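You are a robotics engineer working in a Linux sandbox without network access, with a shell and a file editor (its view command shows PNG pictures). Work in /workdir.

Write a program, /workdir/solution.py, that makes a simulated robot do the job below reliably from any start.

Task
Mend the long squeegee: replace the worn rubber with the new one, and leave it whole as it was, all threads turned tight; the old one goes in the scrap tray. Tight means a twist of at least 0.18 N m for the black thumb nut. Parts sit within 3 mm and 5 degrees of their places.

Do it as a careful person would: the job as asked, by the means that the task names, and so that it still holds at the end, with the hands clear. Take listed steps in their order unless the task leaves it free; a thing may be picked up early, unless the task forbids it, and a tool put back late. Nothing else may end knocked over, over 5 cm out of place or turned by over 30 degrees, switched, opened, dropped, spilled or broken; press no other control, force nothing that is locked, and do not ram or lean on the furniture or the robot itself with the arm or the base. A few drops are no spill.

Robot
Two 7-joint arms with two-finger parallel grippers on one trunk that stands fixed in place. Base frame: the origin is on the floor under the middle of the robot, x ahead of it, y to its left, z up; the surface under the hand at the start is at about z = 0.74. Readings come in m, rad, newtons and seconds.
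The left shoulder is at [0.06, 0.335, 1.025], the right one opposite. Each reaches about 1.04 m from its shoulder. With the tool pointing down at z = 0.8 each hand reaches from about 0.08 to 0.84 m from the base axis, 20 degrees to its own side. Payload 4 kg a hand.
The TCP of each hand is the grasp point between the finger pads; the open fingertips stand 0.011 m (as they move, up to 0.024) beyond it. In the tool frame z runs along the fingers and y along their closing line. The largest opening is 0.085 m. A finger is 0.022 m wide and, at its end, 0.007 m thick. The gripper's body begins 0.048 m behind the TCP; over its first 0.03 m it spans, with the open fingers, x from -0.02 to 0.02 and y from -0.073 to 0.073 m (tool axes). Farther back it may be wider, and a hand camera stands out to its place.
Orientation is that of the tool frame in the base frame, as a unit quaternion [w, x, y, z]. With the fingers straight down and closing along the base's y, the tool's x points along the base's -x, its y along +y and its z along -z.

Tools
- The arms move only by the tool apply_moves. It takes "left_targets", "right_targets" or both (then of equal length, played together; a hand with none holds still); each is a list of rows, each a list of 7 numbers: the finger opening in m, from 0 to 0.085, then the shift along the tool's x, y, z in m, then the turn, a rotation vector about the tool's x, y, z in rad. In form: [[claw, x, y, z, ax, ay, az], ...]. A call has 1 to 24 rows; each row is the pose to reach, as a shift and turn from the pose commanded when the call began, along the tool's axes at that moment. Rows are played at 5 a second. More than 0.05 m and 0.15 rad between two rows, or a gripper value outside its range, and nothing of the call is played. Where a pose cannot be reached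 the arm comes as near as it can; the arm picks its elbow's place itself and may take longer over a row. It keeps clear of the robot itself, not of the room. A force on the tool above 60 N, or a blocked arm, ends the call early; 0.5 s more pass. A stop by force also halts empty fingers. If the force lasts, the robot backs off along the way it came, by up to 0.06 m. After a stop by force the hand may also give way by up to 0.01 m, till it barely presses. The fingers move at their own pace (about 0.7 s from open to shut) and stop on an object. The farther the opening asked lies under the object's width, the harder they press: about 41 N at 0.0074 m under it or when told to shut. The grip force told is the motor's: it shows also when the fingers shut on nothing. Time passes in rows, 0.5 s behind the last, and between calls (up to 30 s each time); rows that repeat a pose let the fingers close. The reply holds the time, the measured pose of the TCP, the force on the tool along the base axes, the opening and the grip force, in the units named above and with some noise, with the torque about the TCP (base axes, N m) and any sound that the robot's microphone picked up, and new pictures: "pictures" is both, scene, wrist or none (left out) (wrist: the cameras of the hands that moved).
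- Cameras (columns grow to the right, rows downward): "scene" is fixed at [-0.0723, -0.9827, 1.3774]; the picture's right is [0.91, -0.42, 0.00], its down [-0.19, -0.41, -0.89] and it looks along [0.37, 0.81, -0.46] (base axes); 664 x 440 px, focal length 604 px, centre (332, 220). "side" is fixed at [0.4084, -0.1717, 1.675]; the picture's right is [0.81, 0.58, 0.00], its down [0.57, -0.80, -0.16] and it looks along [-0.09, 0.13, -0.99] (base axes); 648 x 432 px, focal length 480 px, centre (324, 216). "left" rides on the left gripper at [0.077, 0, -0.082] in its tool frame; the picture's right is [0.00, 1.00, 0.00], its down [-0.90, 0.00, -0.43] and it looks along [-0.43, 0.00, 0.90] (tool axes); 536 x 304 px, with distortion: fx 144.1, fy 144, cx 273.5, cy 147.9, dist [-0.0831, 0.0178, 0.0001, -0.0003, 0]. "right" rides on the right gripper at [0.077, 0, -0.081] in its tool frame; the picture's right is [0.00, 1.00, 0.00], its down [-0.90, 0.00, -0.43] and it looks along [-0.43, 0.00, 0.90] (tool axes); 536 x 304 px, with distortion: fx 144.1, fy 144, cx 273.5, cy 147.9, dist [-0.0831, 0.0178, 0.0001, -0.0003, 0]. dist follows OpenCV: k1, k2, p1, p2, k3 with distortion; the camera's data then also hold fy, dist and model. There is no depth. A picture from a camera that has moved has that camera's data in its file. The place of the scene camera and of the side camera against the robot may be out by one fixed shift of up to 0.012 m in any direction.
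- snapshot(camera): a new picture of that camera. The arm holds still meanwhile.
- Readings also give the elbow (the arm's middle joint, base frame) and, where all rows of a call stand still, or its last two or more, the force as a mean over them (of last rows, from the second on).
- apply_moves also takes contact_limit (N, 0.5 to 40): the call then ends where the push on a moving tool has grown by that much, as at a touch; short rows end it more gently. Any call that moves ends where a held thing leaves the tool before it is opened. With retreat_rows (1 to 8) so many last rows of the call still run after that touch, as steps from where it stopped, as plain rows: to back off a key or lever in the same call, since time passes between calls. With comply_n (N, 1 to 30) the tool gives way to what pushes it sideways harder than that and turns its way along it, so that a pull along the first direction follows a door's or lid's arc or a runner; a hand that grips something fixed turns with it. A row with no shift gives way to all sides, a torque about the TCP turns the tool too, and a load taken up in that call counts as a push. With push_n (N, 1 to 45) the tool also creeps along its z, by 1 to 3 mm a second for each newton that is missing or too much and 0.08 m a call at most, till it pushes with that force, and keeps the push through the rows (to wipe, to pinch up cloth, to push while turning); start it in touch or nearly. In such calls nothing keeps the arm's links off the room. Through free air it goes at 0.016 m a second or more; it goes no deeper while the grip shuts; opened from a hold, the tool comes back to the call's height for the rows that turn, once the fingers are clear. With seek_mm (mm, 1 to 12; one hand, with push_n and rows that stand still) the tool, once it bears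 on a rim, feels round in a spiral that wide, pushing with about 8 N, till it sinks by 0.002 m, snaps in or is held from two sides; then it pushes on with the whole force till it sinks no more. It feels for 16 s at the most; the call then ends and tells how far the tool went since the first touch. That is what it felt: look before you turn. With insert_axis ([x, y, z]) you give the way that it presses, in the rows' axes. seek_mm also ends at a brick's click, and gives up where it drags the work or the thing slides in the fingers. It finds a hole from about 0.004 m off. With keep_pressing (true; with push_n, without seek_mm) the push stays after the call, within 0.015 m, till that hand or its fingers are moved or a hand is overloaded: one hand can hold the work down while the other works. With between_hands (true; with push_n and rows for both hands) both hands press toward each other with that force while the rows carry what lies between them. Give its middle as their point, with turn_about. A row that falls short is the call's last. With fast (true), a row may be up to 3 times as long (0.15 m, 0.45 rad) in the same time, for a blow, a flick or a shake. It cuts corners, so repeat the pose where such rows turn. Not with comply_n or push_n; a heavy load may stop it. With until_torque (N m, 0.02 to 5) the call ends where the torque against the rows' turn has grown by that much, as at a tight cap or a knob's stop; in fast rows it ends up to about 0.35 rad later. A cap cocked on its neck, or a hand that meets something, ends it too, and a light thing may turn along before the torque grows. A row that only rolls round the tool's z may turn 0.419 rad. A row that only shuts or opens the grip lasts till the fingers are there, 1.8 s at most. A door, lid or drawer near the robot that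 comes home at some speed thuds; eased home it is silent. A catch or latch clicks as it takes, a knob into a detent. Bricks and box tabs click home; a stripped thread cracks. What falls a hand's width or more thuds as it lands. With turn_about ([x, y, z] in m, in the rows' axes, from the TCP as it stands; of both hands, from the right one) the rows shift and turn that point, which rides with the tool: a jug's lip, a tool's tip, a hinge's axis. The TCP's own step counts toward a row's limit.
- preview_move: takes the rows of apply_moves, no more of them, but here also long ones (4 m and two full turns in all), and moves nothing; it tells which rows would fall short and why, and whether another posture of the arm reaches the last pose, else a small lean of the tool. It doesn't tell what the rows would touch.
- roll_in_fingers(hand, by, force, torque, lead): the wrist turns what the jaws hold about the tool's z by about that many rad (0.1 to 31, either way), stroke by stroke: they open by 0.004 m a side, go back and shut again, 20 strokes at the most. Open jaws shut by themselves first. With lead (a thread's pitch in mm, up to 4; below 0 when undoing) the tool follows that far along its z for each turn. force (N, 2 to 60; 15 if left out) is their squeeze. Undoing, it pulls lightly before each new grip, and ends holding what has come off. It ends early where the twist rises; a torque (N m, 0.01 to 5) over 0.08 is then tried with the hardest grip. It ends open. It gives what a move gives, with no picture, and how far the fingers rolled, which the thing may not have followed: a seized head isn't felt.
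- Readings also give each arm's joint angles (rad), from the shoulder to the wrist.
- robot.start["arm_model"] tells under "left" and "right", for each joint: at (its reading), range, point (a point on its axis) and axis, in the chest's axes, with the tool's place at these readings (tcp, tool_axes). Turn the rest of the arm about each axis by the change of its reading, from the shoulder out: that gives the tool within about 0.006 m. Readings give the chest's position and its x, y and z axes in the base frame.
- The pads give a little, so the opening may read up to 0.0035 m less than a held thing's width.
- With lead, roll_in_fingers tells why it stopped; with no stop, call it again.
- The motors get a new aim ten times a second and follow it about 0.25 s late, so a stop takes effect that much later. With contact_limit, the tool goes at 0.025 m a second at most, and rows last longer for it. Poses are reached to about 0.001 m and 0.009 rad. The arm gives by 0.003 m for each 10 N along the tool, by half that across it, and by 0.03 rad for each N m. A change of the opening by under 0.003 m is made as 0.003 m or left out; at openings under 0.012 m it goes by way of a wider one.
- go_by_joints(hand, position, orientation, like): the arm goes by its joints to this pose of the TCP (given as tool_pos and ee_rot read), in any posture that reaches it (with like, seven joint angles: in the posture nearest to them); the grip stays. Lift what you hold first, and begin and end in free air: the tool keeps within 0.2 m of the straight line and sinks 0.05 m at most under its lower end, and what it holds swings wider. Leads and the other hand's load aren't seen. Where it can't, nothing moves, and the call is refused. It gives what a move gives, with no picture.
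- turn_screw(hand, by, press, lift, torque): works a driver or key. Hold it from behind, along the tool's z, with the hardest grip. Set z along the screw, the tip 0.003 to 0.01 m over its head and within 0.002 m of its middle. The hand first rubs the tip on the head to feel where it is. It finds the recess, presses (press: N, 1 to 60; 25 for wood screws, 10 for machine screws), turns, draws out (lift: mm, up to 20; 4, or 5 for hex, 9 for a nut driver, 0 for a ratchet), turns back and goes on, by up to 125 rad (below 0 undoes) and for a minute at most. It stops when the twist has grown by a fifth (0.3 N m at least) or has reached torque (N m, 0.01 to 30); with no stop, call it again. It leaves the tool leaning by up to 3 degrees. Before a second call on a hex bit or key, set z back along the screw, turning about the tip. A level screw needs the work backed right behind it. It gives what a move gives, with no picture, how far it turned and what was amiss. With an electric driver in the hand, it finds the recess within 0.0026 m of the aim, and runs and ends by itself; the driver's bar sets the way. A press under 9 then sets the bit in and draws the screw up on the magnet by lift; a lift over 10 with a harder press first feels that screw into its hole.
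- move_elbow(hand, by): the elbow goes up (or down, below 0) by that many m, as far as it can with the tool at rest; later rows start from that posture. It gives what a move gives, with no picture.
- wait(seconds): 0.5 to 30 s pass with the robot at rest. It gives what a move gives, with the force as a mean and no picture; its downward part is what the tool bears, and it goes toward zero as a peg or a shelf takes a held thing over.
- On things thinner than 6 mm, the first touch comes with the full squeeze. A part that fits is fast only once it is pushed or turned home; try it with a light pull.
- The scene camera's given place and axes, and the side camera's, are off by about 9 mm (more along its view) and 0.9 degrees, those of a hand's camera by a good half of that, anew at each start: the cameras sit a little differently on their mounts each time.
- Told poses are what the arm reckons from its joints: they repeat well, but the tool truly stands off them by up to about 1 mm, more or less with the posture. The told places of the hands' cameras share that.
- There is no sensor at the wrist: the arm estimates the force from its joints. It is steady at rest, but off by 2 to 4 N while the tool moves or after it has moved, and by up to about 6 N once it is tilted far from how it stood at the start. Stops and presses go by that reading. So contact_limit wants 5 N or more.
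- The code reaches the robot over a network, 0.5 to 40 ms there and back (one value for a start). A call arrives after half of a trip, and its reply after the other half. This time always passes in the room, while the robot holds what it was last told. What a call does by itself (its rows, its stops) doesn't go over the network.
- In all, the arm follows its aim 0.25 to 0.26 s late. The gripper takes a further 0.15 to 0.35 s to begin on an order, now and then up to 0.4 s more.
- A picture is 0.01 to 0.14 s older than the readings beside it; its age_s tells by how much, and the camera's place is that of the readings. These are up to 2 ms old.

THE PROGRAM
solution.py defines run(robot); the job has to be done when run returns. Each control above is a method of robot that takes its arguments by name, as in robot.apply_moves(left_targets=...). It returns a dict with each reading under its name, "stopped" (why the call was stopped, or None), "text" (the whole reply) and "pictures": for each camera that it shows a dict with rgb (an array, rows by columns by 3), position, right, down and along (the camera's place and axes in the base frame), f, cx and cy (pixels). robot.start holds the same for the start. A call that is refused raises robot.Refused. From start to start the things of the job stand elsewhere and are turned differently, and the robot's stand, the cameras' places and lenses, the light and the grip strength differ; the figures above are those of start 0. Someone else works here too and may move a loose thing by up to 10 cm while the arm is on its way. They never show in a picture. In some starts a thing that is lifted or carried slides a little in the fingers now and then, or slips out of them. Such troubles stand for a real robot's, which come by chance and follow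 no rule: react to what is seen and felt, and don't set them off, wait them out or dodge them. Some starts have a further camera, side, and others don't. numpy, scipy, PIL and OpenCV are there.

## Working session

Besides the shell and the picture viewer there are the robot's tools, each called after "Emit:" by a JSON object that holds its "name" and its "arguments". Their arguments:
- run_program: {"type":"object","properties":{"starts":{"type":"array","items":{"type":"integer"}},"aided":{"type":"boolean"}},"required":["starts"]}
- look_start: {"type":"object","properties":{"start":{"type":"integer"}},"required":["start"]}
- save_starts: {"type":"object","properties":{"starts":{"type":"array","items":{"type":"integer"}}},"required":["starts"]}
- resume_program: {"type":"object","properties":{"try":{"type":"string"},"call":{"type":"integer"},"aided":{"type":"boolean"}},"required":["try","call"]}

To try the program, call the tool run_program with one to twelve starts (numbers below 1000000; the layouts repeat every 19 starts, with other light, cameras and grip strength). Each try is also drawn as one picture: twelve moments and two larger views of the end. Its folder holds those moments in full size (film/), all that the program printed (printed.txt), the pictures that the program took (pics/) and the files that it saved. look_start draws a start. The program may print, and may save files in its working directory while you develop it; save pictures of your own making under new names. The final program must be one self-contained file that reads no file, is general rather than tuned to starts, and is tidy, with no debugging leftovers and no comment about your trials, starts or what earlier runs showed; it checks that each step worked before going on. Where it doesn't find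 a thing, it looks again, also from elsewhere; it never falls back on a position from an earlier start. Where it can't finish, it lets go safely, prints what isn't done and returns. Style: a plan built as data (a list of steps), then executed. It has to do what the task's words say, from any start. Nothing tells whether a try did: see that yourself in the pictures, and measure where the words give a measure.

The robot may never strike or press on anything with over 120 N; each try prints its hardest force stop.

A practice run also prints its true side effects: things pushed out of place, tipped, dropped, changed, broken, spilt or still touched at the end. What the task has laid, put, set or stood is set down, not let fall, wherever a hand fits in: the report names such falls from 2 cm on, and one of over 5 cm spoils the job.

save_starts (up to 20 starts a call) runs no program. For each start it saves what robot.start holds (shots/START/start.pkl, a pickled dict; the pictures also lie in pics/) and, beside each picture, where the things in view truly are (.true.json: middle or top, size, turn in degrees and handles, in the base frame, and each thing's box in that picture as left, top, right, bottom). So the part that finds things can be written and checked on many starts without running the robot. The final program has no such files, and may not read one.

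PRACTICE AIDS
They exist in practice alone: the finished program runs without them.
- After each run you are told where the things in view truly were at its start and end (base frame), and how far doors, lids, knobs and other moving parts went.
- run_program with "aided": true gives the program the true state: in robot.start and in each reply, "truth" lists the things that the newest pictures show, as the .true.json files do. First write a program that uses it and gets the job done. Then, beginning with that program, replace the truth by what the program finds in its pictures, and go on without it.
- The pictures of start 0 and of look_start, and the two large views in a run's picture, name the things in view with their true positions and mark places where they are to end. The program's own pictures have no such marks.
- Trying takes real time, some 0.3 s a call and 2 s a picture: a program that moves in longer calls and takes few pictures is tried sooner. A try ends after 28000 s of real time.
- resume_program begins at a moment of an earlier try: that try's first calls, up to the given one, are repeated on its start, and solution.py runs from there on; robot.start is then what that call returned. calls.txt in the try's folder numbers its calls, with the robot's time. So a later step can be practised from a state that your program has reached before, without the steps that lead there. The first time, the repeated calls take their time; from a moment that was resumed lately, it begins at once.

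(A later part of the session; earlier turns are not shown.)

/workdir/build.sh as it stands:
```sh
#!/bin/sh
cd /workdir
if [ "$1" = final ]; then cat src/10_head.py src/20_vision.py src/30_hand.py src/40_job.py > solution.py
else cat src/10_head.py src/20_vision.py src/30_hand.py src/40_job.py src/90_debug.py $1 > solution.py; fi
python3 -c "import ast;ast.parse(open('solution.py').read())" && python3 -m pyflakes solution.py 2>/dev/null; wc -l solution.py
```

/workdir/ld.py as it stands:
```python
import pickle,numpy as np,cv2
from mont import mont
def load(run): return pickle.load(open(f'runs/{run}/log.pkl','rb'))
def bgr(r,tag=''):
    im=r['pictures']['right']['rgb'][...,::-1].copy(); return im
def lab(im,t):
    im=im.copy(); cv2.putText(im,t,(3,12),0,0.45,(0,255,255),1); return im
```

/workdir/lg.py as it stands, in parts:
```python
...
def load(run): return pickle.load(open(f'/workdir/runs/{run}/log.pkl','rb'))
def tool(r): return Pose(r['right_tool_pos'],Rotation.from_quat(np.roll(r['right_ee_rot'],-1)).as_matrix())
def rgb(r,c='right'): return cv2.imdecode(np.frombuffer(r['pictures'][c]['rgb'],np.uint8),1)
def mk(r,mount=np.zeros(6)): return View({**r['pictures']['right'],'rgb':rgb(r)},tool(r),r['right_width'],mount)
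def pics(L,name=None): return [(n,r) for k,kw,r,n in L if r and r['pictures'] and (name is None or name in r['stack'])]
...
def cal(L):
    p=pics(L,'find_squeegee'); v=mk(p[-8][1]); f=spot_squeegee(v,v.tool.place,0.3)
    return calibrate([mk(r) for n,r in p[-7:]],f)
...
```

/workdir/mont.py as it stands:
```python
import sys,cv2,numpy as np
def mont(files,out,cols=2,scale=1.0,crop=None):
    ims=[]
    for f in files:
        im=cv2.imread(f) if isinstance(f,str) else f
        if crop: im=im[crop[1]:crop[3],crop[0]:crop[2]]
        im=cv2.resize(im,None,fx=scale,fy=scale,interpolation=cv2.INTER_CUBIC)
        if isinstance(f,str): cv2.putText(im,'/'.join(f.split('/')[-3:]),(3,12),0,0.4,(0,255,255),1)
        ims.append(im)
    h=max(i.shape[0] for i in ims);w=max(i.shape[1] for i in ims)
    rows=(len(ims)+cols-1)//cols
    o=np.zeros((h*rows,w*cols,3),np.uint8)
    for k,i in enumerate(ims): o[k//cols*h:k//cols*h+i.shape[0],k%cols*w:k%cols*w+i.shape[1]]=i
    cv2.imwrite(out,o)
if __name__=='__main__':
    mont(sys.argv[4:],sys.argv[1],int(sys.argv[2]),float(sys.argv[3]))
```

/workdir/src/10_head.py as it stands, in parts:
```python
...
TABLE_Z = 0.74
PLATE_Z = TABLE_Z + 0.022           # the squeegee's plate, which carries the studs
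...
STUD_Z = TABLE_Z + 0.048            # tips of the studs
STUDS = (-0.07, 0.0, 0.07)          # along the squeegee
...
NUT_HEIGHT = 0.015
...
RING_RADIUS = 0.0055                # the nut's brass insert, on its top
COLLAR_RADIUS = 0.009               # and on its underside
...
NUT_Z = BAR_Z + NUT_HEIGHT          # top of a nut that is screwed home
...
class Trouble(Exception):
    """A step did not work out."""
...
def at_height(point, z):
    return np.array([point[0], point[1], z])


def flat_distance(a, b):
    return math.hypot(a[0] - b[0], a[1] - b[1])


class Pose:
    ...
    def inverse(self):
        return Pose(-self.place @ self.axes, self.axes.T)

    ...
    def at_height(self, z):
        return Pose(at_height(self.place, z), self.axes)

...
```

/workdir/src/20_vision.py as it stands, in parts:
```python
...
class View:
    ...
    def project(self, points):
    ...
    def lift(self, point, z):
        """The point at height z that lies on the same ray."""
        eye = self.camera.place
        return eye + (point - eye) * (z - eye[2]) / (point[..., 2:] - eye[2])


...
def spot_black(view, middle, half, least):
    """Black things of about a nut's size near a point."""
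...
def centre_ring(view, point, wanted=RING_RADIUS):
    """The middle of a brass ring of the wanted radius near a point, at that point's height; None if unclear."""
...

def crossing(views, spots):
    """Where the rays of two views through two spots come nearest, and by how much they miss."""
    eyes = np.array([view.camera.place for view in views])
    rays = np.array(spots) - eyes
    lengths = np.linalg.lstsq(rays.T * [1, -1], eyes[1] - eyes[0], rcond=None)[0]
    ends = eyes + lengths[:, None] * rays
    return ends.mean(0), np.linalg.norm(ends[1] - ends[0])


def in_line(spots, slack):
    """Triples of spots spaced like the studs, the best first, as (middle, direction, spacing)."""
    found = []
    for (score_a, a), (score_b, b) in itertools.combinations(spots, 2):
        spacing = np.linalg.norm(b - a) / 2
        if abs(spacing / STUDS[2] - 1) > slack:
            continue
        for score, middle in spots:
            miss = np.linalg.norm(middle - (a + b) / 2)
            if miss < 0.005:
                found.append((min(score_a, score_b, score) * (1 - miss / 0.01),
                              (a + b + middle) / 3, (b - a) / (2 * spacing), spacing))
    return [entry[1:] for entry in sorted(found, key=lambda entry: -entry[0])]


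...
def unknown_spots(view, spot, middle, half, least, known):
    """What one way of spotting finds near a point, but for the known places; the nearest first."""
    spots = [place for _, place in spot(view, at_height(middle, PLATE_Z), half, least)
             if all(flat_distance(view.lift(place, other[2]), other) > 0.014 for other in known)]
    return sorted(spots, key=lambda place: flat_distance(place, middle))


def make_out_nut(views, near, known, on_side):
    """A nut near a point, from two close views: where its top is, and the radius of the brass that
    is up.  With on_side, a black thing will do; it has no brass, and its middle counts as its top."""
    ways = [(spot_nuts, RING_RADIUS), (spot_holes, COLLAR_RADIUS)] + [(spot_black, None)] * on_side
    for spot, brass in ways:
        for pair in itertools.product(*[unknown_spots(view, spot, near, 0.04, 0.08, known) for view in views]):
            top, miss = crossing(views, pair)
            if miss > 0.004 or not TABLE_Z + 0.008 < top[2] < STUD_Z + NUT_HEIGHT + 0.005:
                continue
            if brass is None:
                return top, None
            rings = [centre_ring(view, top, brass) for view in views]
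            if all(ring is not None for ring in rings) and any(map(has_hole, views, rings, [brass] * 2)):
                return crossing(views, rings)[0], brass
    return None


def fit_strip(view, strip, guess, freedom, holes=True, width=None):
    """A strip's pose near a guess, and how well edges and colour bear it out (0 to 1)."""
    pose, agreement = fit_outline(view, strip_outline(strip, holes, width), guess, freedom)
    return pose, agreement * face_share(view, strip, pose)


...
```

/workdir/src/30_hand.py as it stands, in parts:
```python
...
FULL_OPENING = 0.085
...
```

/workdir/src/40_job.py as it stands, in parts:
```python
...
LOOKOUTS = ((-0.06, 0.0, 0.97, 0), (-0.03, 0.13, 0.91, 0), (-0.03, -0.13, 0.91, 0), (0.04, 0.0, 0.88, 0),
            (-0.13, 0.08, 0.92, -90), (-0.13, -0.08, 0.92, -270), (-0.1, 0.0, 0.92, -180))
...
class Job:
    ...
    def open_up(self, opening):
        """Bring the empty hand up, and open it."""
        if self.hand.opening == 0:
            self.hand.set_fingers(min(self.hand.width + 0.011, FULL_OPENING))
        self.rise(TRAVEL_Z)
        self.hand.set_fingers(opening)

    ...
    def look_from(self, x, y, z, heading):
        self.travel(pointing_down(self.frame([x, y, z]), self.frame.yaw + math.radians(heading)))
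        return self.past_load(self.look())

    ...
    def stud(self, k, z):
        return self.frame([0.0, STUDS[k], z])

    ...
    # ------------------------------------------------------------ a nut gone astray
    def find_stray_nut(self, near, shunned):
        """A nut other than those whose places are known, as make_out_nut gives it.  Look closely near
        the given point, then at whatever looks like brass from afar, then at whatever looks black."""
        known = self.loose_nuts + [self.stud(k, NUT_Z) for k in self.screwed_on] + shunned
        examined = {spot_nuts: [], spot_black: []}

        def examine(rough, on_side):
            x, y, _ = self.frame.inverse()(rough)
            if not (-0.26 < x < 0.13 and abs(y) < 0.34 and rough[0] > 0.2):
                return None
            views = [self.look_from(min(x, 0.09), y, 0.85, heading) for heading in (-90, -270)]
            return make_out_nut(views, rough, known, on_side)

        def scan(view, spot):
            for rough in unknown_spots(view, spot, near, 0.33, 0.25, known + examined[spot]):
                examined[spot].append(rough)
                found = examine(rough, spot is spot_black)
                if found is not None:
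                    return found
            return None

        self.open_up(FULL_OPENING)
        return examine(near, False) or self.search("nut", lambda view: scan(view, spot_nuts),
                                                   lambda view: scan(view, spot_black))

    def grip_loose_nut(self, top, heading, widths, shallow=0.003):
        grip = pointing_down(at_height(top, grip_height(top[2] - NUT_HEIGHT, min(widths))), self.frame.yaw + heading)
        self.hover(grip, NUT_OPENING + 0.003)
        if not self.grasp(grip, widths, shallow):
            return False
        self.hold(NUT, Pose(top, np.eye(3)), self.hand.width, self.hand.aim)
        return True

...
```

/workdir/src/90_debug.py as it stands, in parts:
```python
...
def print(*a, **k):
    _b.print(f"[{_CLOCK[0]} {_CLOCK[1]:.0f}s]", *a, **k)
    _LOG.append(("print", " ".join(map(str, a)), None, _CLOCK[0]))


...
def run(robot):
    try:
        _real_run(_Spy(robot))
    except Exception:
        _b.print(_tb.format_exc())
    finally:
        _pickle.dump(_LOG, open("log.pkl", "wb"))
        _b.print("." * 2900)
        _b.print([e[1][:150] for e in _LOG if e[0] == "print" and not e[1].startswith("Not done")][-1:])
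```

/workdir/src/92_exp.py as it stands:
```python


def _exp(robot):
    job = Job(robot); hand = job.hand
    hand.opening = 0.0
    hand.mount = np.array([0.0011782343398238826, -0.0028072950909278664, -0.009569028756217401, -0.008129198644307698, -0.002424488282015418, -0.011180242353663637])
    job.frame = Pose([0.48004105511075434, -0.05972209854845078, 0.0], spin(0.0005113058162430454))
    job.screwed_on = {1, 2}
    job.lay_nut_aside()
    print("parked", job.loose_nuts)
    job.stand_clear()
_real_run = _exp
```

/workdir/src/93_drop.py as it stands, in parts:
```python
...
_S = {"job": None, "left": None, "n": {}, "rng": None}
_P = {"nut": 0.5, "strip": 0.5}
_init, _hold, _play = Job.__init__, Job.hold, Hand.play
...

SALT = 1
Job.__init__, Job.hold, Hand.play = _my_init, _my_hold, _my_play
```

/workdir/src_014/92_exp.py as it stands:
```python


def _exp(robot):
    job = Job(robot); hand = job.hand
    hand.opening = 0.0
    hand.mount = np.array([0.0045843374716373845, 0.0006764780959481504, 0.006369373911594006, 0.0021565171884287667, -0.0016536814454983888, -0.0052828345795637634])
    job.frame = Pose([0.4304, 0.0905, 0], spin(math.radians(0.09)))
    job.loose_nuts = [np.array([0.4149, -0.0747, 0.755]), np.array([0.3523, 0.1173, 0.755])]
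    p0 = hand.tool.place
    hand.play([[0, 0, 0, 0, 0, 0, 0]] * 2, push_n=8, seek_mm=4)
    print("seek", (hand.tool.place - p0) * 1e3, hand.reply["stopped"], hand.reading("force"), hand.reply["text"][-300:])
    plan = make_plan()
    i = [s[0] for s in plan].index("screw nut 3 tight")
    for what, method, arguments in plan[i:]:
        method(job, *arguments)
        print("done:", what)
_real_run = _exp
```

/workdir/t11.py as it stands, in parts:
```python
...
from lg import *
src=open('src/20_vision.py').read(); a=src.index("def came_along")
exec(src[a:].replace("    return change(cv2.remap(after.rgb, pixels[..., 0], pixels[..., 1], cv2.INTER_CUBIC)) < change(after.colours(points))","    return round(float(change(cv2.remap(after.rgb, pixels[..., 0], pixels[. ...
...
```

```bash
cd /workdir && grep -a -v '^\.\.\.' runs/020_start20/printed.txt | cut -c1-200 | tail -12; cat > t22.py <<'E'
from lg import *
L=load('020_start20'); mount,frame=cal(load('015_start20')); p=np.array([.475,-.2,.752])
ims=[]
def crop(r,p,mount,label):
    v=mk(r,mount); c=v.project(np.array(p)); im=rgb(r)[...,::-1]
    M=np.float32([[4,0,120-4*c[0]],[0,4,120-4*c[1]]])
    im=cv2.warpAffine(im,M,(240,240),flags=cv2.INTER_CUBIC)
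    im=(255*(im/255.)**0.7).astype(np.uint8)
    return lab(im,label)
for n,r in pics(L)[:10]:
    ims.append(crop(r,p,mount,str(n)))
for n,r in pics(L):
    v=mk(r,mount); sp=spot_black(v,at_height(p,PLATE_Z),0.03,0.0)
    print(n,np.round(frame.inverse()(v.tool.place)*1e3),[('%.2f'%c,np.round((v.lift(s,p[2])-p)[:2]*1e3).tolist()) for c,s in sp][:2])
mont(ims,'v/a.png',5)
E
python3 t22.py
```

```text
    near, brass = self.find_stray_nut(near, shunned)
                  ~~~~~~~~~~~~~~~~~~~^^^^^^^^^^^^^^^
  File "solution.py", line 1259, in find_stray_nut
    return examine(near, False) or self.search("nut", lambda view: scan(view, spot_nuts),
                                   ~~~~~~~~~~~^^^^^^^^^^^^^^^^^^^^^^^^^^^^^^^^^^^^^^^^^^^
                                               lambda view: scan(view, spot_black))
                                               ^^^^^^^^^^^^^^^^^^^^^^^^^^^^^^^^^^^^
  File "solution.py", line 869, in search
    raise Trouble(f"the {name} is nowhere to be seen")
<run_path>.Trouble: the nut is nowhere to be seen

[]
5 [ -15. -165.  850.] [('0.09', [-30.0, -29.0]), ('0.09', [7.0, 3.0])]
8 [ -15. -164.  850.] [('0.32', [-17.0, 38.0]), ('0.19', [18.0, 1.0])]
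12 [-60.  -0. 970.] [('0.30', [2.0, -0.0])]
14 [ -14. -133.  850.] [('0.35', [-1.0, 1.0])]
17 [ -13. -132.  850.] [('0.27', [10.0, -2.0]), ('0.14', [-19.0, 36.0])]
20 [-30. 130. 910.] [('0.32', [1.0, 1.0])]
22 [ -30. -130.  911.] [('0.34', [-0.0, 1.0])]
24 [ 41.  -0. 880.] [('0.55', [0.0, -1.0])]
26 [-30.  99. 850.] []
29 [-30.  98. 850.] []
32 [ 85. 113. 850.] []
35 [ 85. 113. 850.] []
38 [-130.   80.  920.] [('0.17', [-9.0, -3.0])]
41 [-130.  -81.  920.] [('0.38', [2.0, 1.0]), ('0.07', [-23.0, 32.0])]
43 [-99.   0. 920.] [('0.58', [2.0, 2.0])]
46 [-60.   0. 970.] [('0.34', [0.0, -0.0])]
48 [  -9. -135.  850.] [('0.45', [-1.0, 4.0])]
51 [  -9. -134.  850.] [('0.28', [15.0, 1.0]), ('0.22', [-17.0, 36.0])]
54 [-30. 130. 910.] [('0.25', [1.0, -0.0])]
56 [  3.  68. 850.] [('0.35', [-2.0, -10.0]), ('0.03', [30.0, 15.0])]
59 [  3.  68. 850.] []
62 [ -30. -130.  910.] [('0.30', [-0.0, -1.0]), ('0.01', [-25.0, 31.0])]
64 [-112. -300.  850.] [('0.06', [-7.0, -15.0])]
67 [-113. -299.  850.] [('0.31', [-21.0, 41.0])]
70 [ 40.  -1. 880.] [('0.61', [0.0, 1.0])]
72 [ 90. -66. 850.] []
75 [ 90. -66. 850.] [('0.55', [6.0, 2.0])]
78 [-130.   80.  920.] [('0.24', [-11.0, 0.0])]
81 [-130.  -79.  920.] [('0.44', [-1.0, 1.0]), ('0.03', [-23.0, 32.0])]
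83 [-99.  -0. 920.] [('0.48', [2.0, 2.0])]
```

View /workdir/v/a.png

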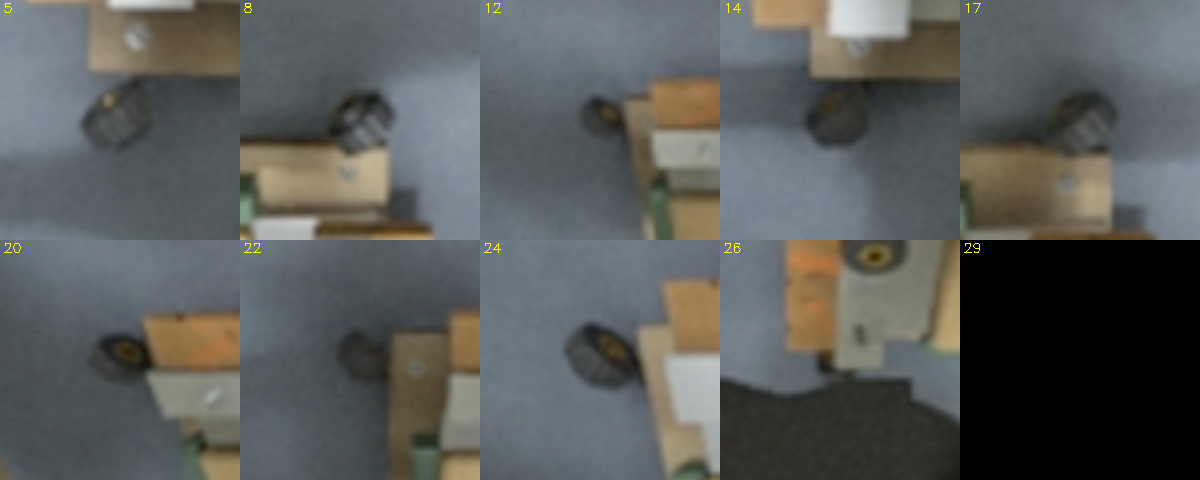

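```bash
cd /workdir && python3 - <<'E'
p='src/20_vision.py'; s=open(p).read()
a=s.index('def crossing('); b=s.index('def in_line(')
s=s[:a]+'''def crossing(views, spots):
    """Where the rays of some views through their spots come nearest, and how far the farthest passes."""
    eyes = np.array([view.camera.place for view in views])
    rays = np.array(spots) - eyes
    across = np.array([np.eye(3) - np.outer(ray, ray) / (ray @ ray) for ray in rays])
    point = np.linalg.lstsq(across.sum(0), np.einsum("nij,nj->i", across, eyes), rcond=None)[0]
    return point, np.linalg.norm(np.einsum("nij,nj->ni", across, point - eyes), axis=1).max()


'''+s[b:]
a=s.index('def make_out_nut('); b=s.index('def fit_strip(')
s=s[:a]+'''def at_nut_height(point):
    return TABLE_Z + 0.008 < point[2] < STUD_Z + NUT_HEIGHT + 0.005


def make_out_nut(views, near, known):
    """A nut near a point, from two close views: where its top is, and the radius of the brass that is up."""
    for spot, brass in ((spot_nuts, RING_RADIUS), (spot_holes, COLLAR_RADIUS)):
        for pair in itertools.product(*[unknown_spots(view, spot, near, 0.04, 0.08, known) for view in views]):
            top, miss = crossing(views, pair)
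            if miss < 0.002 and at_nut_height(top):
                rings = [centre_ring(view, top, brass) for view in views]
                if all(ring is not None for ring in rings) and any(map(has_hole, views, rings, [brass] * 2)):
                    return crossing(views, rings)[0], brass
    return None


def agreed_black(views, near, known):
    """The middle of the black thing on whose place most views agree, or None."""
    sightings = [(view, spot) for view in views for spot in unknown_spots(view, spot_black, near, 0.33, 0.2, known)]
    best = []
    for pair in itertools.combinations(sightings, 2):
        point, miss = crossing(*zip(*pair))
        if miss < 0.002 and at_nut_height(point):
            best = max(best, [(view, spot) for view, spot in sightings
                              if flat_distance(view.lift(spot, point[2]), point) < 0.004], key=len)
    return crossing(*zip(*best))[0] if len(best) >= 3 else None


'''+s[b:]
open(p,'w').write(s)

p='src/40_job.py'; s=open(p).read()
a=s.index('    def find_stray_nut('); b=s.index('    def grip_loose_nut(')
s=s[:a]+'''    def may_work_at(self, point):
        x, y, _ = self.frame.inverse()(point)
        return -0.26 < x < 0.13 and abs(y) < 0.34 and point[0] > 0.2

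    def examine(self, point, known):
        x, y, _ = self.frame.inverse()(point)
        views = [self.look_from(min(x, 0.09), y, 0.85, heading) for heading in (-90, -270)]
        return make_out_nut(views, point, known)

    def find_stray_nut(self, near, shunned):
        """A nut other than those whose places are known, as make_out_nut gives it.  A black thing that
        shows no brass is taken for the nut on its side, and its middle for its top."""
        known = self.loose_nuts + [self.stud(k, NUT_Z) for k in self.screwed_on] + shunned
        self.open_up(FULL_OPENING)
        found, views, examined = self.examine(near, known), [], []
        for lookout in LOOKOUTS:
            if found:
                return found
            views.append(self.look_from(*lookout))
            for spot in filter(self.may_work_at, unknown_spots(views[-1], spot_nuts, near, 0.33, 0.25, known + examined)):
                examined.append(spot)
                found = found or self.examine(spot, known)
        while not found:
            middle = agreed_black(views, near, known)
            if middle is None:
                raise Trouble("the nut is nowhere to be seen")
            if self.may_work_at(middle):
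                found = self.examine(middle, known) or (middle, None)
            known.append(middle)
        return found

'''+s[b:]
open(p,'w').write(s)
E
cat > t23.py <<'E'
from lg import *
for run,base,on in (('020_start20','015_start20',(1,2)),('018_start25','015_start25',(1,2))):
    L=load(run); mount,frame=cal(load(base))
    ps=[(n,r) for n,r in pics(L) if 'search' in r['stack'] and 'examine' not in r['stack']]
    if run[:3]=='018': ps=ps[5:12]
    else: ps=ps[:7]
    print([(n,np.round(frame.inverse()(tool(r).place)*1e2).tolist()) for n,r in ps])
    views=[mk(r,mount) for n,r in ps]
    known=[frame([0,STUDS[k],NUT_Z]) for k in on]
    for _ in range(5):
        t=time.time(); m=agreed_black(views,frame([-0.015,-0.165,0.8]),known)
        if m is None: break
        print(np.round(m*1e3,1),np.round(frame.inverse()(m)*1e3),time.time()-t); known.append(m)
E
python3 t23.py
```

```text
[(12, [-6.0, -0.0, 97.0]), (20, [-3.0, 13.0, 91.0]), (22, [-3.0, -13.0, 91.0]), (24, [4.0, -0.0, 88.0]), (38, [-13.0, 8.0, 92.0]), (41, [-13.0, -8.0, 92.0]), (43, [-10.0, 0.0, 92.0])]
[ 475.9 -199.6  751.6] [  -4. -140.  752.] 1.6926066875457764
[ 369.5 -507.6  754.8] [-111. -448.  755.] 1.677422046661377
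[(69, [-6.0, 0.0, 97.0]), (71, [-3.0, 13.0, 91.0]), (73, [-3.0, -13.0, 91.0]), (75, [4.0, -0.0, 88.0]), (95, [-13.0, 8.0, 92.0]), (98, [-13.0, -8.0, 92.0]), (100, [-10.0, -0.0, 92.0])]
[537.3 -11.4 772.7] [ 57.  49. 773.] 1.6339142322540283
[ 584.1 -147.2  758.8] [104. -87. 759.] 1.6249265670776367
[ 556.4 -438.5  756.2] [  77. -378.  756.] 1.6423494815826416
[681.1 -51.7 808.9] [201.   9. 809.] 1.6366829872131348
[709.5  45.1 802.1] [229. 106. 802.] 1.5927863121032715
```

```bash
cd /workdir && sed -i 's/_b.print("." \* 2900)/_b.print("." * 10)/' src/90_debug.py && cat src/90_debug.py | tail -4 && ./build.sh src/92_exp.py
```

```text
    finally:
        _pickle.dump(_LOG, open("log.pkl", "wb"))
        _b.print("." * 10)
        _b.print([e[1][:150] for e in _LOG if e[0] == "print" and not e[1].startswith("Not done")][-1:])
1542 solution.py
```

Emit:
{"name": "resume_program", "arguments": {"try": "015_start20", "call": 92, "aided": true}}

```text
start 20: the program ran to its end; ended at 611 s after 237 calls; force stops 0; side effects: none; picture: runs/021_start20/film.png
truly, at the start (base frame, m): new rubber middle [0.351, 0.142, 0.744], turned 115.0 degrees; clamp bar middle [0.48, -0.06, 0.775], turned -90.0 degrees; black thumb nut middle [0.48, 0.01, 0.786], turned -90.0 degrees; black thumb nut middle [0.48, -0.06, 0.786], turned -90.0 degrees; black thumb nut middle [0.48, -0.13, 0.786], turned -90.0 degrees; worn rubber middle [0.469, -0.06, 0.766], turned -90.0 degrees; scrap top [0.336, -0.185, 0.744], turned -100.0 degrees; long squeegee middle [0.513, -0.06, 0.768], turned -90.0 degrees; scrap tray middle [0.336, -0.185, 0.752], turned -100.0 degrees; green bundle middle [0.465, -0.4, 0.748], turned 0.0 degrees; orange bundle middle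 [0.465, -0.475, 0.748], turned 0.0 degrees; squeegee leaflet middle [0.716, 0.055, 0.873], turned -92.0 degrees; yellow mesh panel middle [0.515, 0.313, 0.75], turned 0.0 degrees; red frame clip middle [0.374, 0.315, 0.748], turned -90.0 degrees; red frame clip middle [0.306, 0.315, 0.748], turned -90.0 degrees; white sample box left side middle [0.466, -0.557, 0.741], turned to 0.0 degrees (shut 90.0, open 0.0)
truly, at the end (base frame, m): new rubber middle [0.351, 0.142, 0.744], turned 115.0 degrees; clamp bar middle [0.48, -0.06, 0.775], turned -90.0 degrees; black thumb nut middle [0.48, 0.01, 0.786], turned -90.0 degrees; black thumb nut middle [0.48, -0.06, 0.786], turned -90.0 degrees; black thumb nut middle [0.483, 0.108, 0.747], turned 23.0 degrees; worn rubber middle [0.469, -0.06, 0.766], turned -90.0 degrees; scrap top [0.336, -0.185, 0.744], turned -100.0 degrees; corner pin middle [0.335, 0.513, 0.76], turned -90.0 degrees; corner pin middle [0.335, 0.469, 0.76], turned -90.0 degrees; red frame clip middle [0.374, 0.375, 0.748], turned -90.0 degrees; red frame clip middle [0.306, 0.375, 0.748], turned -90.0 degrees; red frame clip middle [0.374, 0.315, 0.748], turned -90.0 degrees; red frame clip middle [0.306, 0.315, 0.748], turned -90.0 degrees; long frame bar middle [0.507, 0.69, 0.75], turned 0.0 degrees; short frame bar middle [0.357, 0.75, 0.75], turned -90.0 degrees; short frame bar middle [0.305, 0.75, 0.75], turned -90.0 degrees
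truly, parts that move: white sample box left side turns from 90 (shut) to 0 (open) degrees: 0 at the start, 0 to 0 on the way, 0 at the end
[47 286s]    stray [  -5.1 -138.3  753.6] None
[101 412s]    stray [  -4.7 -139.8  751.2] None
[158 490s]    stray [ 51.4  49.3 787.1] 0.009
[216 576s]    stray [ 58.4  48.2 787.9] 0.0055
[235 607s] parked [array([0.48304106, 0.1082779 , 0.755     ])]
..........
['parked [array([0.48304106, 0.1082779 , 0.755     ])]']
```

```bash
cd /workdir && sed -i 's/_b.print("." \* 10)/_b.print("." * 2900)/' src/90_debug.py && sed -i 's/^SALT = 1/SALT = 2/; s/_P = {"nut": 0.5, "strip": 0.5}/_P = {"nut": 0.35, "strip": 0.35}/' src/93_drop.py && ./build.sh src/93_drop.py
```

```text
1578 solution.py
```

Emit:
{"name": "run_program", "arguments": {"starts": [21,23,26,29,33,36,39,40], "aided": true}}

```text
start 21: the program ran to its end; ended at 1194 s after 656 calls; force stops 0; side effects: none; picture: runs/022_start21/film.png
truly, at the start (base frame, m): new rubber middle [0.358, 0.095, 0.744], turned 2.0 degrees; clamp bar middle [0.43, -0.11, 0.775], turned -90.0 degrees; black thumb nut middle [0.43, -0.04, 0.786], turned -90.0 degrees; black thumb nut middle [0.43, -0.11, 0.786], turned -90.0 degrees; black thumb nut middle [0.43, -0.18, 0.786], turned -90.0 degrees; worn rubber middle [0.419, -0.11, 0.766], turned -90.0 degrees; scrap top [0.267, -0.195, 0.744], turned -94.0 degrees; long squeegee middle [0.463, -0.11, 0.768], turned -90.0 degrees; squeegee leaflet middle [0.706, -0.136, 0.873], turned -86.0 degrees; yellow mesh panel middle [0.465, 0.263, 0.75], turned 0.0 degrees; green bundle middle [0.415, -0.45, 0.748], turned 0.0 degrees; orange bundle middle [0.415, -0.525, 0.748], turned 0.0 degrees; scrap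 tray middle [0.267, -0.195, 0.752], turned -94.0 degrees; red frame clip middle [0.324, 0.265, 0.748], turned -90.0 degrees; red frame clip middle [0.324, 0.325, 0.748], turned -90.0 degrees; red frame clip middle [0.256, 0.265, 0.748], turned -90.0 degrees
truly, at the end (base frame, m): new rubber middle [0.419, -0.108, 0.766], turned -91.0 degrees; clamp bar middle [0.431, -0.109, 0.775], turned -91.0 degrees; black thumb nut middle [0.431, -0.039, 0.786], turned -143.0 degrees; black thumb nut middle [0.43, -0.109, 0.786], turned -165.0 degrees; black thumb nut middle [0.43, -0.179, 0.786], turned -146.0 degrees; worn rubber middle [0.27, -0.195, 0.748], turned -94.0 degrees; scrap top [0.268, -0.195, 0.744], turned -94.0 degrees; corner pin middle [0.285, 0.463, 0.76], turned -90.0 degrees; corner pin middle [0.285, 0.419, 0.76], turned -90.0 degrees; long frame bar middle [0.457, 0.64, 0.75], turned 0.0 degrees; short frame bar middle [0.307, 0.7, 0.75], turned -90.0 degrees; red frame clip middle [0.324, 0.325, 0.748], turned -90.0 degrees; long frame bar middle [0.457, 0.692, 0.75], turned 0.0 degrees; short frame bar middle [0.255, 0.7, 0.75], turned -90.0 degrees; red frame clip middle [0.256, 0.325, 0.748], turned -90.0 degrees; red frame clip middle [0.324, 0.265, 0.748], turned -90.0 degrees
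................................................................................................................................................................................................................................................................................................................................................................................................................................................................................................................................................................................................................................................................................................................................................................................................................................................................................................................................................................................................................................................................................................................................................................................................................................................................................................................................................................................................................................................................................................................................................................................................................................................................................................................................................................................................................................................................................................................................................................................................................................................................................................................................................................................................................................................................................................................................................................................................................................................................................................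.....................................................................
['Done: take the hand clear']

start 23: the program ran to its end; ended at 247 s after 143 calls; force stops 0; side effects: none; picture: runs/022_start23/film.png
truly, at the start (base frame, m): new rubber middle [0.409, 0.2, 0.744], turned -164.0 degrees; clamp bar middle [0.43, -0.01, 0.775], turned -90.0 degrees; black thumb nut middle [0.43, 0.06, 0.786], turned -90.0 degrees; black thumb nut middle [0.43, -0.01, 0.786], turned -90.0 degrees; black thumb nut middle [0.43, -0.08, 0.786], turned -90.0 degrees; worn rubber middle [0.419, -0.01, 0.766], turned -90.0 degrees; scrap top [0.285, -0.109, 0.744], turned -87.0 degrees; long squeegee middle [0.463, -0.01, 0.768], turned -90.0 degrees; green bundle middle [0.415, -0.35, 0.748], turned 0.0 degrees; scrap tray middle [0.285, -0.109, 0.752], turned -87.0 degrees; yellow mesh panel middle [0.465, 0.363, 0.75], turned 0.0 degrees; red frame clip middle [0.324, 0.365, 0.748], turned -90.0 degrees; orange bundle middle [0.415, -0.425, 0.748], turned 0.0 degrees; squeegee leaflet middle [0.705, -0.043, 0.873], turned -82.0 degrees; red frame clip middle [0.256, 0.365, 0.748], turned -90.0 degrees; red frame clip middle [0.324, 0.425, 0.748], turned -90.0 degrees
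truly, at the end (base frame, m): new rubber middle [0.409, 0.2, 0.744], turned -164.0 degrees; clamp bar middle [0.43, -0.01, 0.775], turned -90.0 degrees; black thumb nut middle [0.43, 0.06, 0.786], turned -90.0 degrees; black thumb nut middle [0.43, -0.01, 0.786], turned -90.0 degrees; black thumb nut middle [0.492, 0.037, 0.785], turned -180.0 degrees; worn rubber middle [0.419, -0.01, 0.766], turned -90.0 degrees; scrap top [0.285, -0.109, 0.744], turned -87.0 degrees; long squeegee middle [0.463, -0.009, 0.768], turned -90.0 degrees; squeegee leaflet middle [0.705, -0.043, 0.873], turned -82.0 degrees; corner pin middle [0.285, 0.519, 0.76], turned -90.0 degrees; corner pin middle [0.285, 0.563, 0.76], turned -90.0 degrees; red frame clip middle [0.324, 0.425, 0.748], turned -90.0 degrees; scrap tray middle [0.285, -0.109, 0.752], turned -87.0 degrees; red frame clip middle [0.256, 0.425, 0.748], turned -90.0 degrees; red frame clip middle [0.324, 0.365, 0.748], turned -90.0 degrees; red frame clip middle [0.256, 0.365, 0.748], turned -90.0 degrees
................................................................................................................................................................................................................................................................................................................................................................................................................................................................................................................................................................................................................................................................................................................................................................................................................................................................................................................................................................................................................................................................................................................................................................................................................................................................................................................................................................................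........................................................................................................................................................................................................................................................................................................................................................................................................................................................................................................................................................................................................................................................................................................................................................................................................................................................................................................................................................................................................................................................
["   ! apply_moves ['go', 'go_to_height', 'let_go'] None [('right hand out of reach, approached as far as the arm can', 'row 2 (row 2: joint 6 at its en"]

start 26: the program ran to its end; ended at 693 s after 463 calls; force stops 0; side effects: none; picture: runs/022_start26/film.png
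truly, at the start (base frame, m): new rubber middle [0.307, 0.178, 0.744], turned -86.0 degrees; clamp bar middle [0.43, -0.01, 0.775], turned -90.0 degrees; black thumb nut middle [0.43, 0.06, 0.786], turned -90.0 degrees; black thumb nut middle [0.43, -0.01, 0.786], turned -90.0 degrees; black thumb nut middle [0.43, -0.08, 0.786], turned -90.0 degrees; worn rubber middle [0.419, -0.01, 0.766], turned -90.0 degrees; scrap top [0.307, -0.148, 0.744], turned -90.0 degrees; long squeegee middle [0.463, -0.01, 0.768], turned -90.0 degrees; squeegee leaflet middle [0.677, 0.007, 0.873], turned -96.0 degrees; green bundle middle [0.415, -0.35, 0.748], turned 0.0 degrees; scrap tray middle [0.307, -0.148, 0.752], turned -90.0 degrees; yellow mesh panel middle [0.465, 0.363, 0.75], turned 0.0 degrees; orange bundle middle [0.415, -0.425, 0.748], turned 0.0 degrees; red frame clip middle [0.324, 0.365, 0.748], turned -90.0 degrees; red frame clip middle [0.256, 0.365, 0.748], turned -90.0 degrees; red frame clip middle [0.324, 0.425, 0.748], turned -90.0 degrees
truly, at the end (base frame, m): new rubber middle [0.307, 0.178, 0.744], turned -86.0 degrees; clamp bar middle [0.452, -0.01, 0.77], turned -90.0 degrees; black thumb nut middle [0.419, 0.155, 0.747], turned -127.0 degrees; black thumb nut middle [0.352, 0.032, 0.747], turned -128.0 degrees; black thumb nut middle [0.415, -0.175, 0.747], turned -127.0 degrees; worn rubber middle [0.418, -0.009, 0.766], turned -90.0 degrees; scrap top [0.307, -0.148, 0.744], turned -90.0 degrees; long squeegee middle [0.462, -0.009, 0.768], turned -90.0 degrees; squeegee leaflet middle [0.677, 0.007, 0.873], turned -96.0 degrees; corner pin middle [0.285, 0.519, 0.76], turned -90.0 degrees; corner pin middle [0.285, 0.563, 0.76],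 turned -90.0 degrees; red frame clip middle [0.324, 0.425, 0.748], turned -90.0 degrees; red frame clip middle [0.256, 0.425, 0.748], turned -90.0 degrees; red frame clip middle [0.324, 0.365, 0.748], turned -90.0 degrees; scrap tray middle [0.307, -0.148, 0.752], turned -90.0 degrees; red frame clip middle [0.256, 0.365, 0.748], turned -90.0 degrees
truly, parts that move: white sample box left back ear turns from 90 (shut) to 0 (open) degrees: 0 at the start, 0 to 0 on the way, 0 at the end
.............................................................................................................................................................................................................................................................................................................................................................................................................................................................................................................................................................................................................................................................................................................................................................................................................................................................................................................................................................................................................................................................................................................................................................................................................................................................................................................................................................................................................................................................................................................................................................................................................................................................................................................................................................................................................................................................................................................................................................................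..........................................................................................................................................................................................................................................................................................................................................................................................................................................................................................................................................
['Could not take off the clamp bar: the clamp bar could not be picked up.']

start 29: the program ran to its end; ended at 734 s after 480 calls; force stops 0; side effects: none; picture: runs/022_start29/film.png
truly, at the start (base frame, m): new rubber middle [0.32, 0.147, 0.744], turned 79.0 degrees; clamp bar middle [0.43, -0.01, 0.775], turned -90.0 degrees; black thumb nut middle [0.43, 0.06, 0.786], turned -90.0 degrees; black thumb nut middle [0.43, -0.01, 0.786], turned -90.0 degrees; black thumb nut middle [0.43, -0.08, 0.786], turned -90.0 degrees; worn rubber middle [0.419, -0.01, 0.766], turned -90.0 degrees; scrap top [0.299, -0.106, 0.744], turned -101.0 degrees; long squeegee middle [0.463, -0.01, 0.768], turned -90.0 degrees; green bundle middle [0.415, -0.35, 0.748], turned 0.0 degrees; squeegee leaflet middle [0.717, 0.043, 0.873], turned -100.0 degrees; scrap tray middle [0.299, -0.106, 0.752], turned -101.0 degrees; yellow mesh panel middle [0.465, 0.363, 0.75], turned 0.0 degrees; orange bundle middle [0.415, -0.425, 0.748], turned 0.0 degrees; red frame clip middle [0.324, 0.365, 0.748], turned -90.0 degrees; red frame clip middle [0.256, 0.365, 0.748], turned -90.0 degrees; red frame clip middle [0.324, 0.425, 0.748], turned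 -90.0 degrees
truly, at the end (base frame, m): new rubber middle [0.32, 0.147, 0.744], turned 79.0 degrees; clamp bar middle [0.446, -0.01, 0.772], turned -90.0 degrees; black thumb nut middle [0.433, 0.182, 0.747], turned -122.0 degrees; black thumb nut middle [0.389, 0.149, 0.747], turned -129.0 degrees; black thumb nut middle [0.415, -0.175, 0.747], turned -127.0 degrees; worn rubber middle [0.418, -0.011, 0.766], turned -90.0 degrees; scrap top [0.299, -0.106, 0.744], turned -101.0 degrees; long squeegee middle [0.462, -0.011, 0.768], turned -90.0 degrees; corner pin middle [0.285, 0.519, 0.76], turned -90.0 degrees; corner pin middle [0.285, 0.563, 0.76], turned -90.0 degrees; squeegee leaflet middle [0.717, 0.043, 0.873], turned -100.0 degrees; red frame clip middle [0.324, 0.425, 0.748], turned -90.0 degrees; red frame clip middle [0.256, 0.425, 0.748], turned -90.0 degrees; scrap tray middle [0.299, -0.106, 0.752], turned -101.0 degrees; red frame clip middle [0.324, 0.365, 0.748], turned -90.0 degrees; red frame clip middle [0.256, 0.365, 0.748], turned -90.0 degrees
truly, parts that move: white sample box left back ear turns from 90 (shut) to 0 (open) degrees: 0 at the start, 0 to 0 on the way, 0 at the end
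................................................................................................................................................................................................................................................................................................................................................................................................................................................................................................................................................................................................................................................................................................................................................................................................................................................................................................................................................................................................................................................................................................................................................................................................................................................................................................................................................................................................................................................................................................................................................................................................................................................................................................................................................................................................................................................................................................................................................................................................................................................................................................................................................................................................................................................................................................................................................................................................................................................................................................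.......................
['Could not take off the clamp bar: the clamp bar could not be picked up.']

start 33: the program ran to its end; ended at 1181 s after 612 calls; force stops 0; side effects: none; picture: runs/022_start33/film.png
truly, at the start (base frame, m): new rubber middle [0.327, 0.255, 0.744], turned -97.0 degrees; clamp bar middle [0.43, 0.09, 0.775], turned -90.0 degrees; black thumb nut middle [0.43, 0.16, 0.786], turned -90.0 degrees; black thumb nut middle [0.43, 0.09, 0.786], turned -90.0 degrees; black thumb nut middle [0.43, 0.02, 0.786], turned -90.0 degrees; worn rubber middle [0.419, 0.09, 0.766], turned -90.0 degrees; scrap top [0.289, -0.034, 0.744], turned -102.0 degrees; yellow mesh panel middle [0.465, 0.463, 0.75], turned 0.0 degrees; red frame clip middle [0.324, 0.465, 0.748], turned -90.0 degrees; red frame clip middle [0.324, 0.525, 0.748], turned -90.0 degrees; long squeegee middle [0.463, 0.09, 0.768], turned -90.0 degrees; red frame clip middle [0.256, 0.465, 0.748], turned -90.0 degrees; scrap tray middle [0.289, -0.034, 0.752], turned -102.0 degrees; green bundle middle [0.415, -0.25, 0.748], turned 0.0 degrees; red frame clip middle [0.256, 0.525, 0.748], turned -90.0 degrees; corner pin middle [0.285, 0.619, 0.76], turned -90.0 degrees
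truly, at the end (base frame, m): new rubber middle [0.419, 0.089, 0.766], turned -90.0 degrees; clamp bar middle [0.43, 0.089, 0.775], turned -90.0 degrees; black thumb nut middle [0.43, 0.16, 0.786], turned -142.0 degrees; black thumb nut middle [0.396, 0.038, 0.747], turned -122.0 degrees; black thumb nut middle [0.415, -0.075, 0.747], turned -125.0 degrees; worn rubber middle [0.289, -0.032, 0.748], turned -102.0 degrees; scrap top [0.289, -0.034, 0.744], turned -102.0 degrees; long squeegee middle [0.463, 0.09, 0.768], turned -90.0 degrees; scrap tray middle [0.289, -0.034, 0.752], turned -102.0 degrees; red frame clip middle [0.324, 0.525, 0.748], turned -90.0 degrees; red frame clip middle [0.324, 0.465, 0.748], turned -90.0 degrees; corner pin middle [0.285, 0.619, 0.76], turned -90.0 degrees; red frame clip middle [0.256, 0.525, 0.748], turned -90.0 degrees; red frame clip middle [0.256, 0.465, 0.748], turned -90.0 degrees; yellow mesh panel middle [0.465, 0.463, 0.75], turned 0.0 degrees; corner pin middle [0.285, 0.663, 0.76], turned -90.0 degrees
............................................................................................................................................................................................................................................................................................................................................................................................................................................................................................................................................................................................................................................................................................................................................................................................................................................................................................................................................................................................................................................................................................................................................................................................................................................................................................................................................................................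....................................................................................................................................................................................................................................................................................................................................................................................................................................................................................................................................................................................................................................................................................................................................................................................................................................................................................................................................................................................................................................................................................................................................................
['Could not screw nut 2 on tight: the nut is nowhere to be seen.']

start 36: the program ran to its end; ended at 156 s after 79 calls; force stops 0; side effects: none; picture: runs/022_start36/film.png
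truly, at the start (base frame, m): new rubber middle [0.327, 0.125, 0.744], turned 83.0 degrees; clamp bar middle [0.43, -0.06, 0.775], turned -90.0 degrees; black thumb nut middle [0.43, 0.01, 0.786], turned -90.0 degrees; black thumb nut middle [0.43, -0.06, 0.786], turned -90.0 degrees; black thumb nut middle [0.43, -0.13, 0.786], turned -90.0 degrees; worn rubber middle [0.419, -0.06, 0.766], turned -90.0 degrees; scrap top [0.301, -0.191, 0.744], turned -97.0 degrees; green bundle middle [0.415, -0.4, 0.748], turned 0.0 degrees; scrap tray middle [0.301, -0.191, 0.752], turned -97.0 degrees; long squeegee middle [0.463, -0.06, 0.768], turned -90.0 degrees; yellow mesh panel middle [0.465, 0.313, 0.75], turned 0.0 degrees; orange bundle middle [0.415, -0.475, 0.748], turned 0.0 degrees; red frame clip middle [0.324, 0.315, 0.748], turned -90.0 degrees; squeegee leaflet middle [0.677, -0.006, 0.873], turned -86.0 degrees; red frame clip middle [0.256, 0.315, 0.748], turned -90.0 degrees; red frame clip middle [0.324, 0.375, 0.748], turned -90.0 degrees
truly, at the end (base frame, m): new rubber middle [0.327, 0.125, 0.744], turned 83.0 degrees; clamp bar middle [0.43, -0.059, 0.775], turned -90.0 degrees; black thumb nut middle [0.43, 0.011, 0.786], turned -90.0 degrees; black thumb nut middle [0.43, -0.059, 0.786], turned -90.0 degrees; black thumb nut middle [0.454, -0.119, 0.775], turned -92.0 degrees; worn rubber middle [0.419, -0.059, 0.766], turned -90.0 degrees; scrap top [0.301, -0.191, 0.744], turned -97.0 degrees; long squeegee middle [0.463, -0.059, 0.768], turned -90.0 degrees; corner pin middle [0.285, 0.513, 0.76], turned -90.0 degrees; scrap tray middle [0.301, -0.191, 0.752], turned -97.0 degrees; corner pin middle [0.285, 0.469, 0.76], turned -90.0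 degrees; red frame clip middle [0.324, 0.375, 0.748], turned -90.0 degrees; squeegee leaflet middle [0.677, -0.006, 0.873], turned -86.0 degrees; red frame clip middle [0.256, 0.375, 0.748], turned -90.0 degrees; long frame bar middle [0.457, 0.69, 0.75], turned 0.0 degrees; red frame clip middle [0.324, 0.315, 0.748], turned -90.0 degrees
truly, parts that move: white sample box left back ear turns from 90 (shut) to 0 (open) degrees: 0 at the start, 0 to 0 on the way, 0 at the end
........................................................................................................................................................................................................................................................................................................................................................................................................................................................................................................................................................................................................................................................................................................................................................................................................................................................................................................................................................................................................................................................................................................................................................................................................................................................................................................................................................................................................................................................................................................................................................................................................................................................................................................................................................................................................................................................................................................................................................................................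..........................................................................................................................................................................................................................................................................................................................................................................................................................................................................................................................................
['Could not unscrew nut 1: the nut is not between the fingers.']

start 39: the program ran to its end; ended at 886 s after 525 calls; force stops 0; side effects: none; picture: runs/022_start39/film.png
truly, at the start (base frame, m): new rubber middle [0.351, 0.142, 0.744], turned 115.0 degrees; clamp bar middle [0.48, -0.06, 0.775], turned -90.0 degrees; black thumb nut middle [0.48, 0.01, 0.786], turned -90.0 degrees; black thumb nut middle [0.48, -0.06, 0.786], turned -90.0 degrees; black thumb nut middle [0.48, -0.13, 0.786], turned -90.0 degrees; worn rubber middle [0.469, -0.06, 0.766], turned -90.0 degrees; scrap top [0.336, -0.185, 0.744], turned -100.0 degrees; long squeegee middle [0.513, -0.06, 0.768], turned -90.0 degrees; squeegee leaflet middle [0.716, 0.055, 0.873], turned -92.0 degrees; green bundle middle [0.465, -0.4, 0.748], turned 0.0 degrees; scrap tray middle [0.336, -0.185, 0.752], turned -100.0 degrees; orange bundle middle [0.465, -0.475, 0.748], turned 0.0 degrees; yellow mesh panel middle [0.515, 0.313, 0.75], turned 0.0 degrees; red frame clip middle [0.374, 0.315, 0.748], turned -90.0 degrees; red frame clip middle [0.306, 0.315, 0.748], turned -90.0 degrees; red frame clip middle [0.374, 0.375, 0.748], turned -90.0 degrees
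truly, at the end (base frame, m): new rubber middle [0.351, 0.142, 0.744], turned 115.0 degrees; clamp bar middle [0.502, -0.06, 0.766], turned -90.0 degrees; black thumb nut middle [0.456, 0.105, 0.747], turned -35.0 degrees; black thumb nut middle [0.388, -0.026, 0.747], turned -126.0 degrees; black thumb nut middle [0.465, -0.225, 0.747], turned -132.0 degrees; worn rubber middle [0.468, -0.06, 0.766], turned -90.0 degrees; scrap top [0.336, -0.185, 0.744], turned -100.0 degrees; corner pin middle [0.335, 0.513, 0.76], turned -90.0 degrees; corner pin middle [0.335, 0.469, 0.76], turned -90.0 degrees; long squeegee middle [0.512, -0.06, 0.768], turned -90.0 degrees; red frame clip middle [0.374, 0.375, 0.748], turned -90.0 degrees; squeegee leaflet middle [0.716, 0.055, 0.873], turned -92.0 degrees; red frame clip middle [0.306, 0.375, 0.748], turned -90.0 degrees; red frame clip middle [0.374, 0.315, 0.748], turned -90.0 degrees; yellow mesh panel middle [0.515, 0.313, 0.75], turned 0.0 degrees; red frame clip middle [0.306, 0.315, 0.748], turned -90.0 degrees
truly, parts that move: white sample box left side turns from 90 (shut) to 0 (open) degrees: 0 at the start, 0 to 0 on the way, 0 at the end; white sample box left front ear turns from 90 (shut) to 0 (open) degrees: -0 at the start, -0 to -0 on the way, -0 at the end
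................................................................................................................................................................................................................................................................................................................................................................................................................................................................................................................................................................................................................................................................................................................................................................................................................................................................................................................................................................................................................................................................................................................................................................................................................................................................................................................................................................................................................................................................................................................................................................................................................................................................................................................................................................................................................................................................................................................................................................................................................................................................................................................................................................................................................................................................................................................................................................................................................................................................................................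.......................
['Could not take off the clamp bar: the clamp bar could not be picked up.']

start 40: the program ran to its end; ended at 676 s after 312 calls; force stops 0; side effects: none; picture: runs/022_start40/film.png
truly, at the start (base frame, m): new rubber middle [0.358, 0.094, 0.744], turned 2.0 degrees; clamp bar middle [0.43, -0.11, 0.775], turned -90.0 degrees; black thumb nut middle [0.43, -0.04, 0.786], turned -90.0 degrees; black thumb nut middle [0.43, -0.11, 0.786], turned -90.0 degrees; black thumb nut middle [0.43, -0.18, 0.786], turned -90.0 degrees; worn rubber middle [0.419, -0.11, 0.766], turned -90.0 degrees; scrap top [0.267, -0.195, 0.744], turned -94.0 degrees; green bundle middle [0.415, -0.45, 0.748], turned 0.0 degrees; long squeegee middle [0.463, -0.11, 0.768], turned -90.0 degrees; orange bundle middle [0.415, -0.525, 0.748], turned 0.0 degrees; squeegee leaflet middle [0.706, -0.136, 0.873], turned -86.0 degrees; red frame clip middle [0.324, 0.265, 0.748], turned -90.0 degrees; yellow mesh panel middle [0.465, 0.263, 0.75], turned 0.0 degrees; scrap tray middle [0.267, -0.195, 0.752], turned -94.0 degrees; red frame clip middle [0.256, 0.265, 0.748], turned -90.0 degrees; white sample box left back ear middle [0.503, -0.607, 0.741], turned to 0.0 degrees (shut 90.0, open 0.0)
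truly, at the end (base frame, m): 
truly, parts that move: white sample box left back ear turns from 90 (shut) to 0 (open) degrees: 0 at the start, 0 to 0 on the way, 0 at the end; white sample box left side turns from 90 (shut) to 0 (open) degrees: 0 at the start, 0 to 0 on the way, 0 at the end; white sample box left lid wing turns from 90 (shut) to 0 (open) degrees: 0 at the start, 0 to 0 on the way, 0 at the end; white sample box left front ear turns from 90 (shut) to 0 (open) degrees: -0 at the start, -0 to -0 on the way, -0 at the end
............................................................................................................................................................................................................................................................................................................................................................................................................................................................................................................................................................................................................................................................................................................................................................................................................................................................................................................................................................................................................................................................................................................................................................................................................................................................................................................................................................................................................................................................................................................................................................................................................................................................................................................................................................................................................................................................................................................................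.........................................................................................................................................................................................................................................................................................................................................................................................................................................................................................................................................................................................................
['Could not lay nut 3 aside: the nut is nowhere to be seen.']
```

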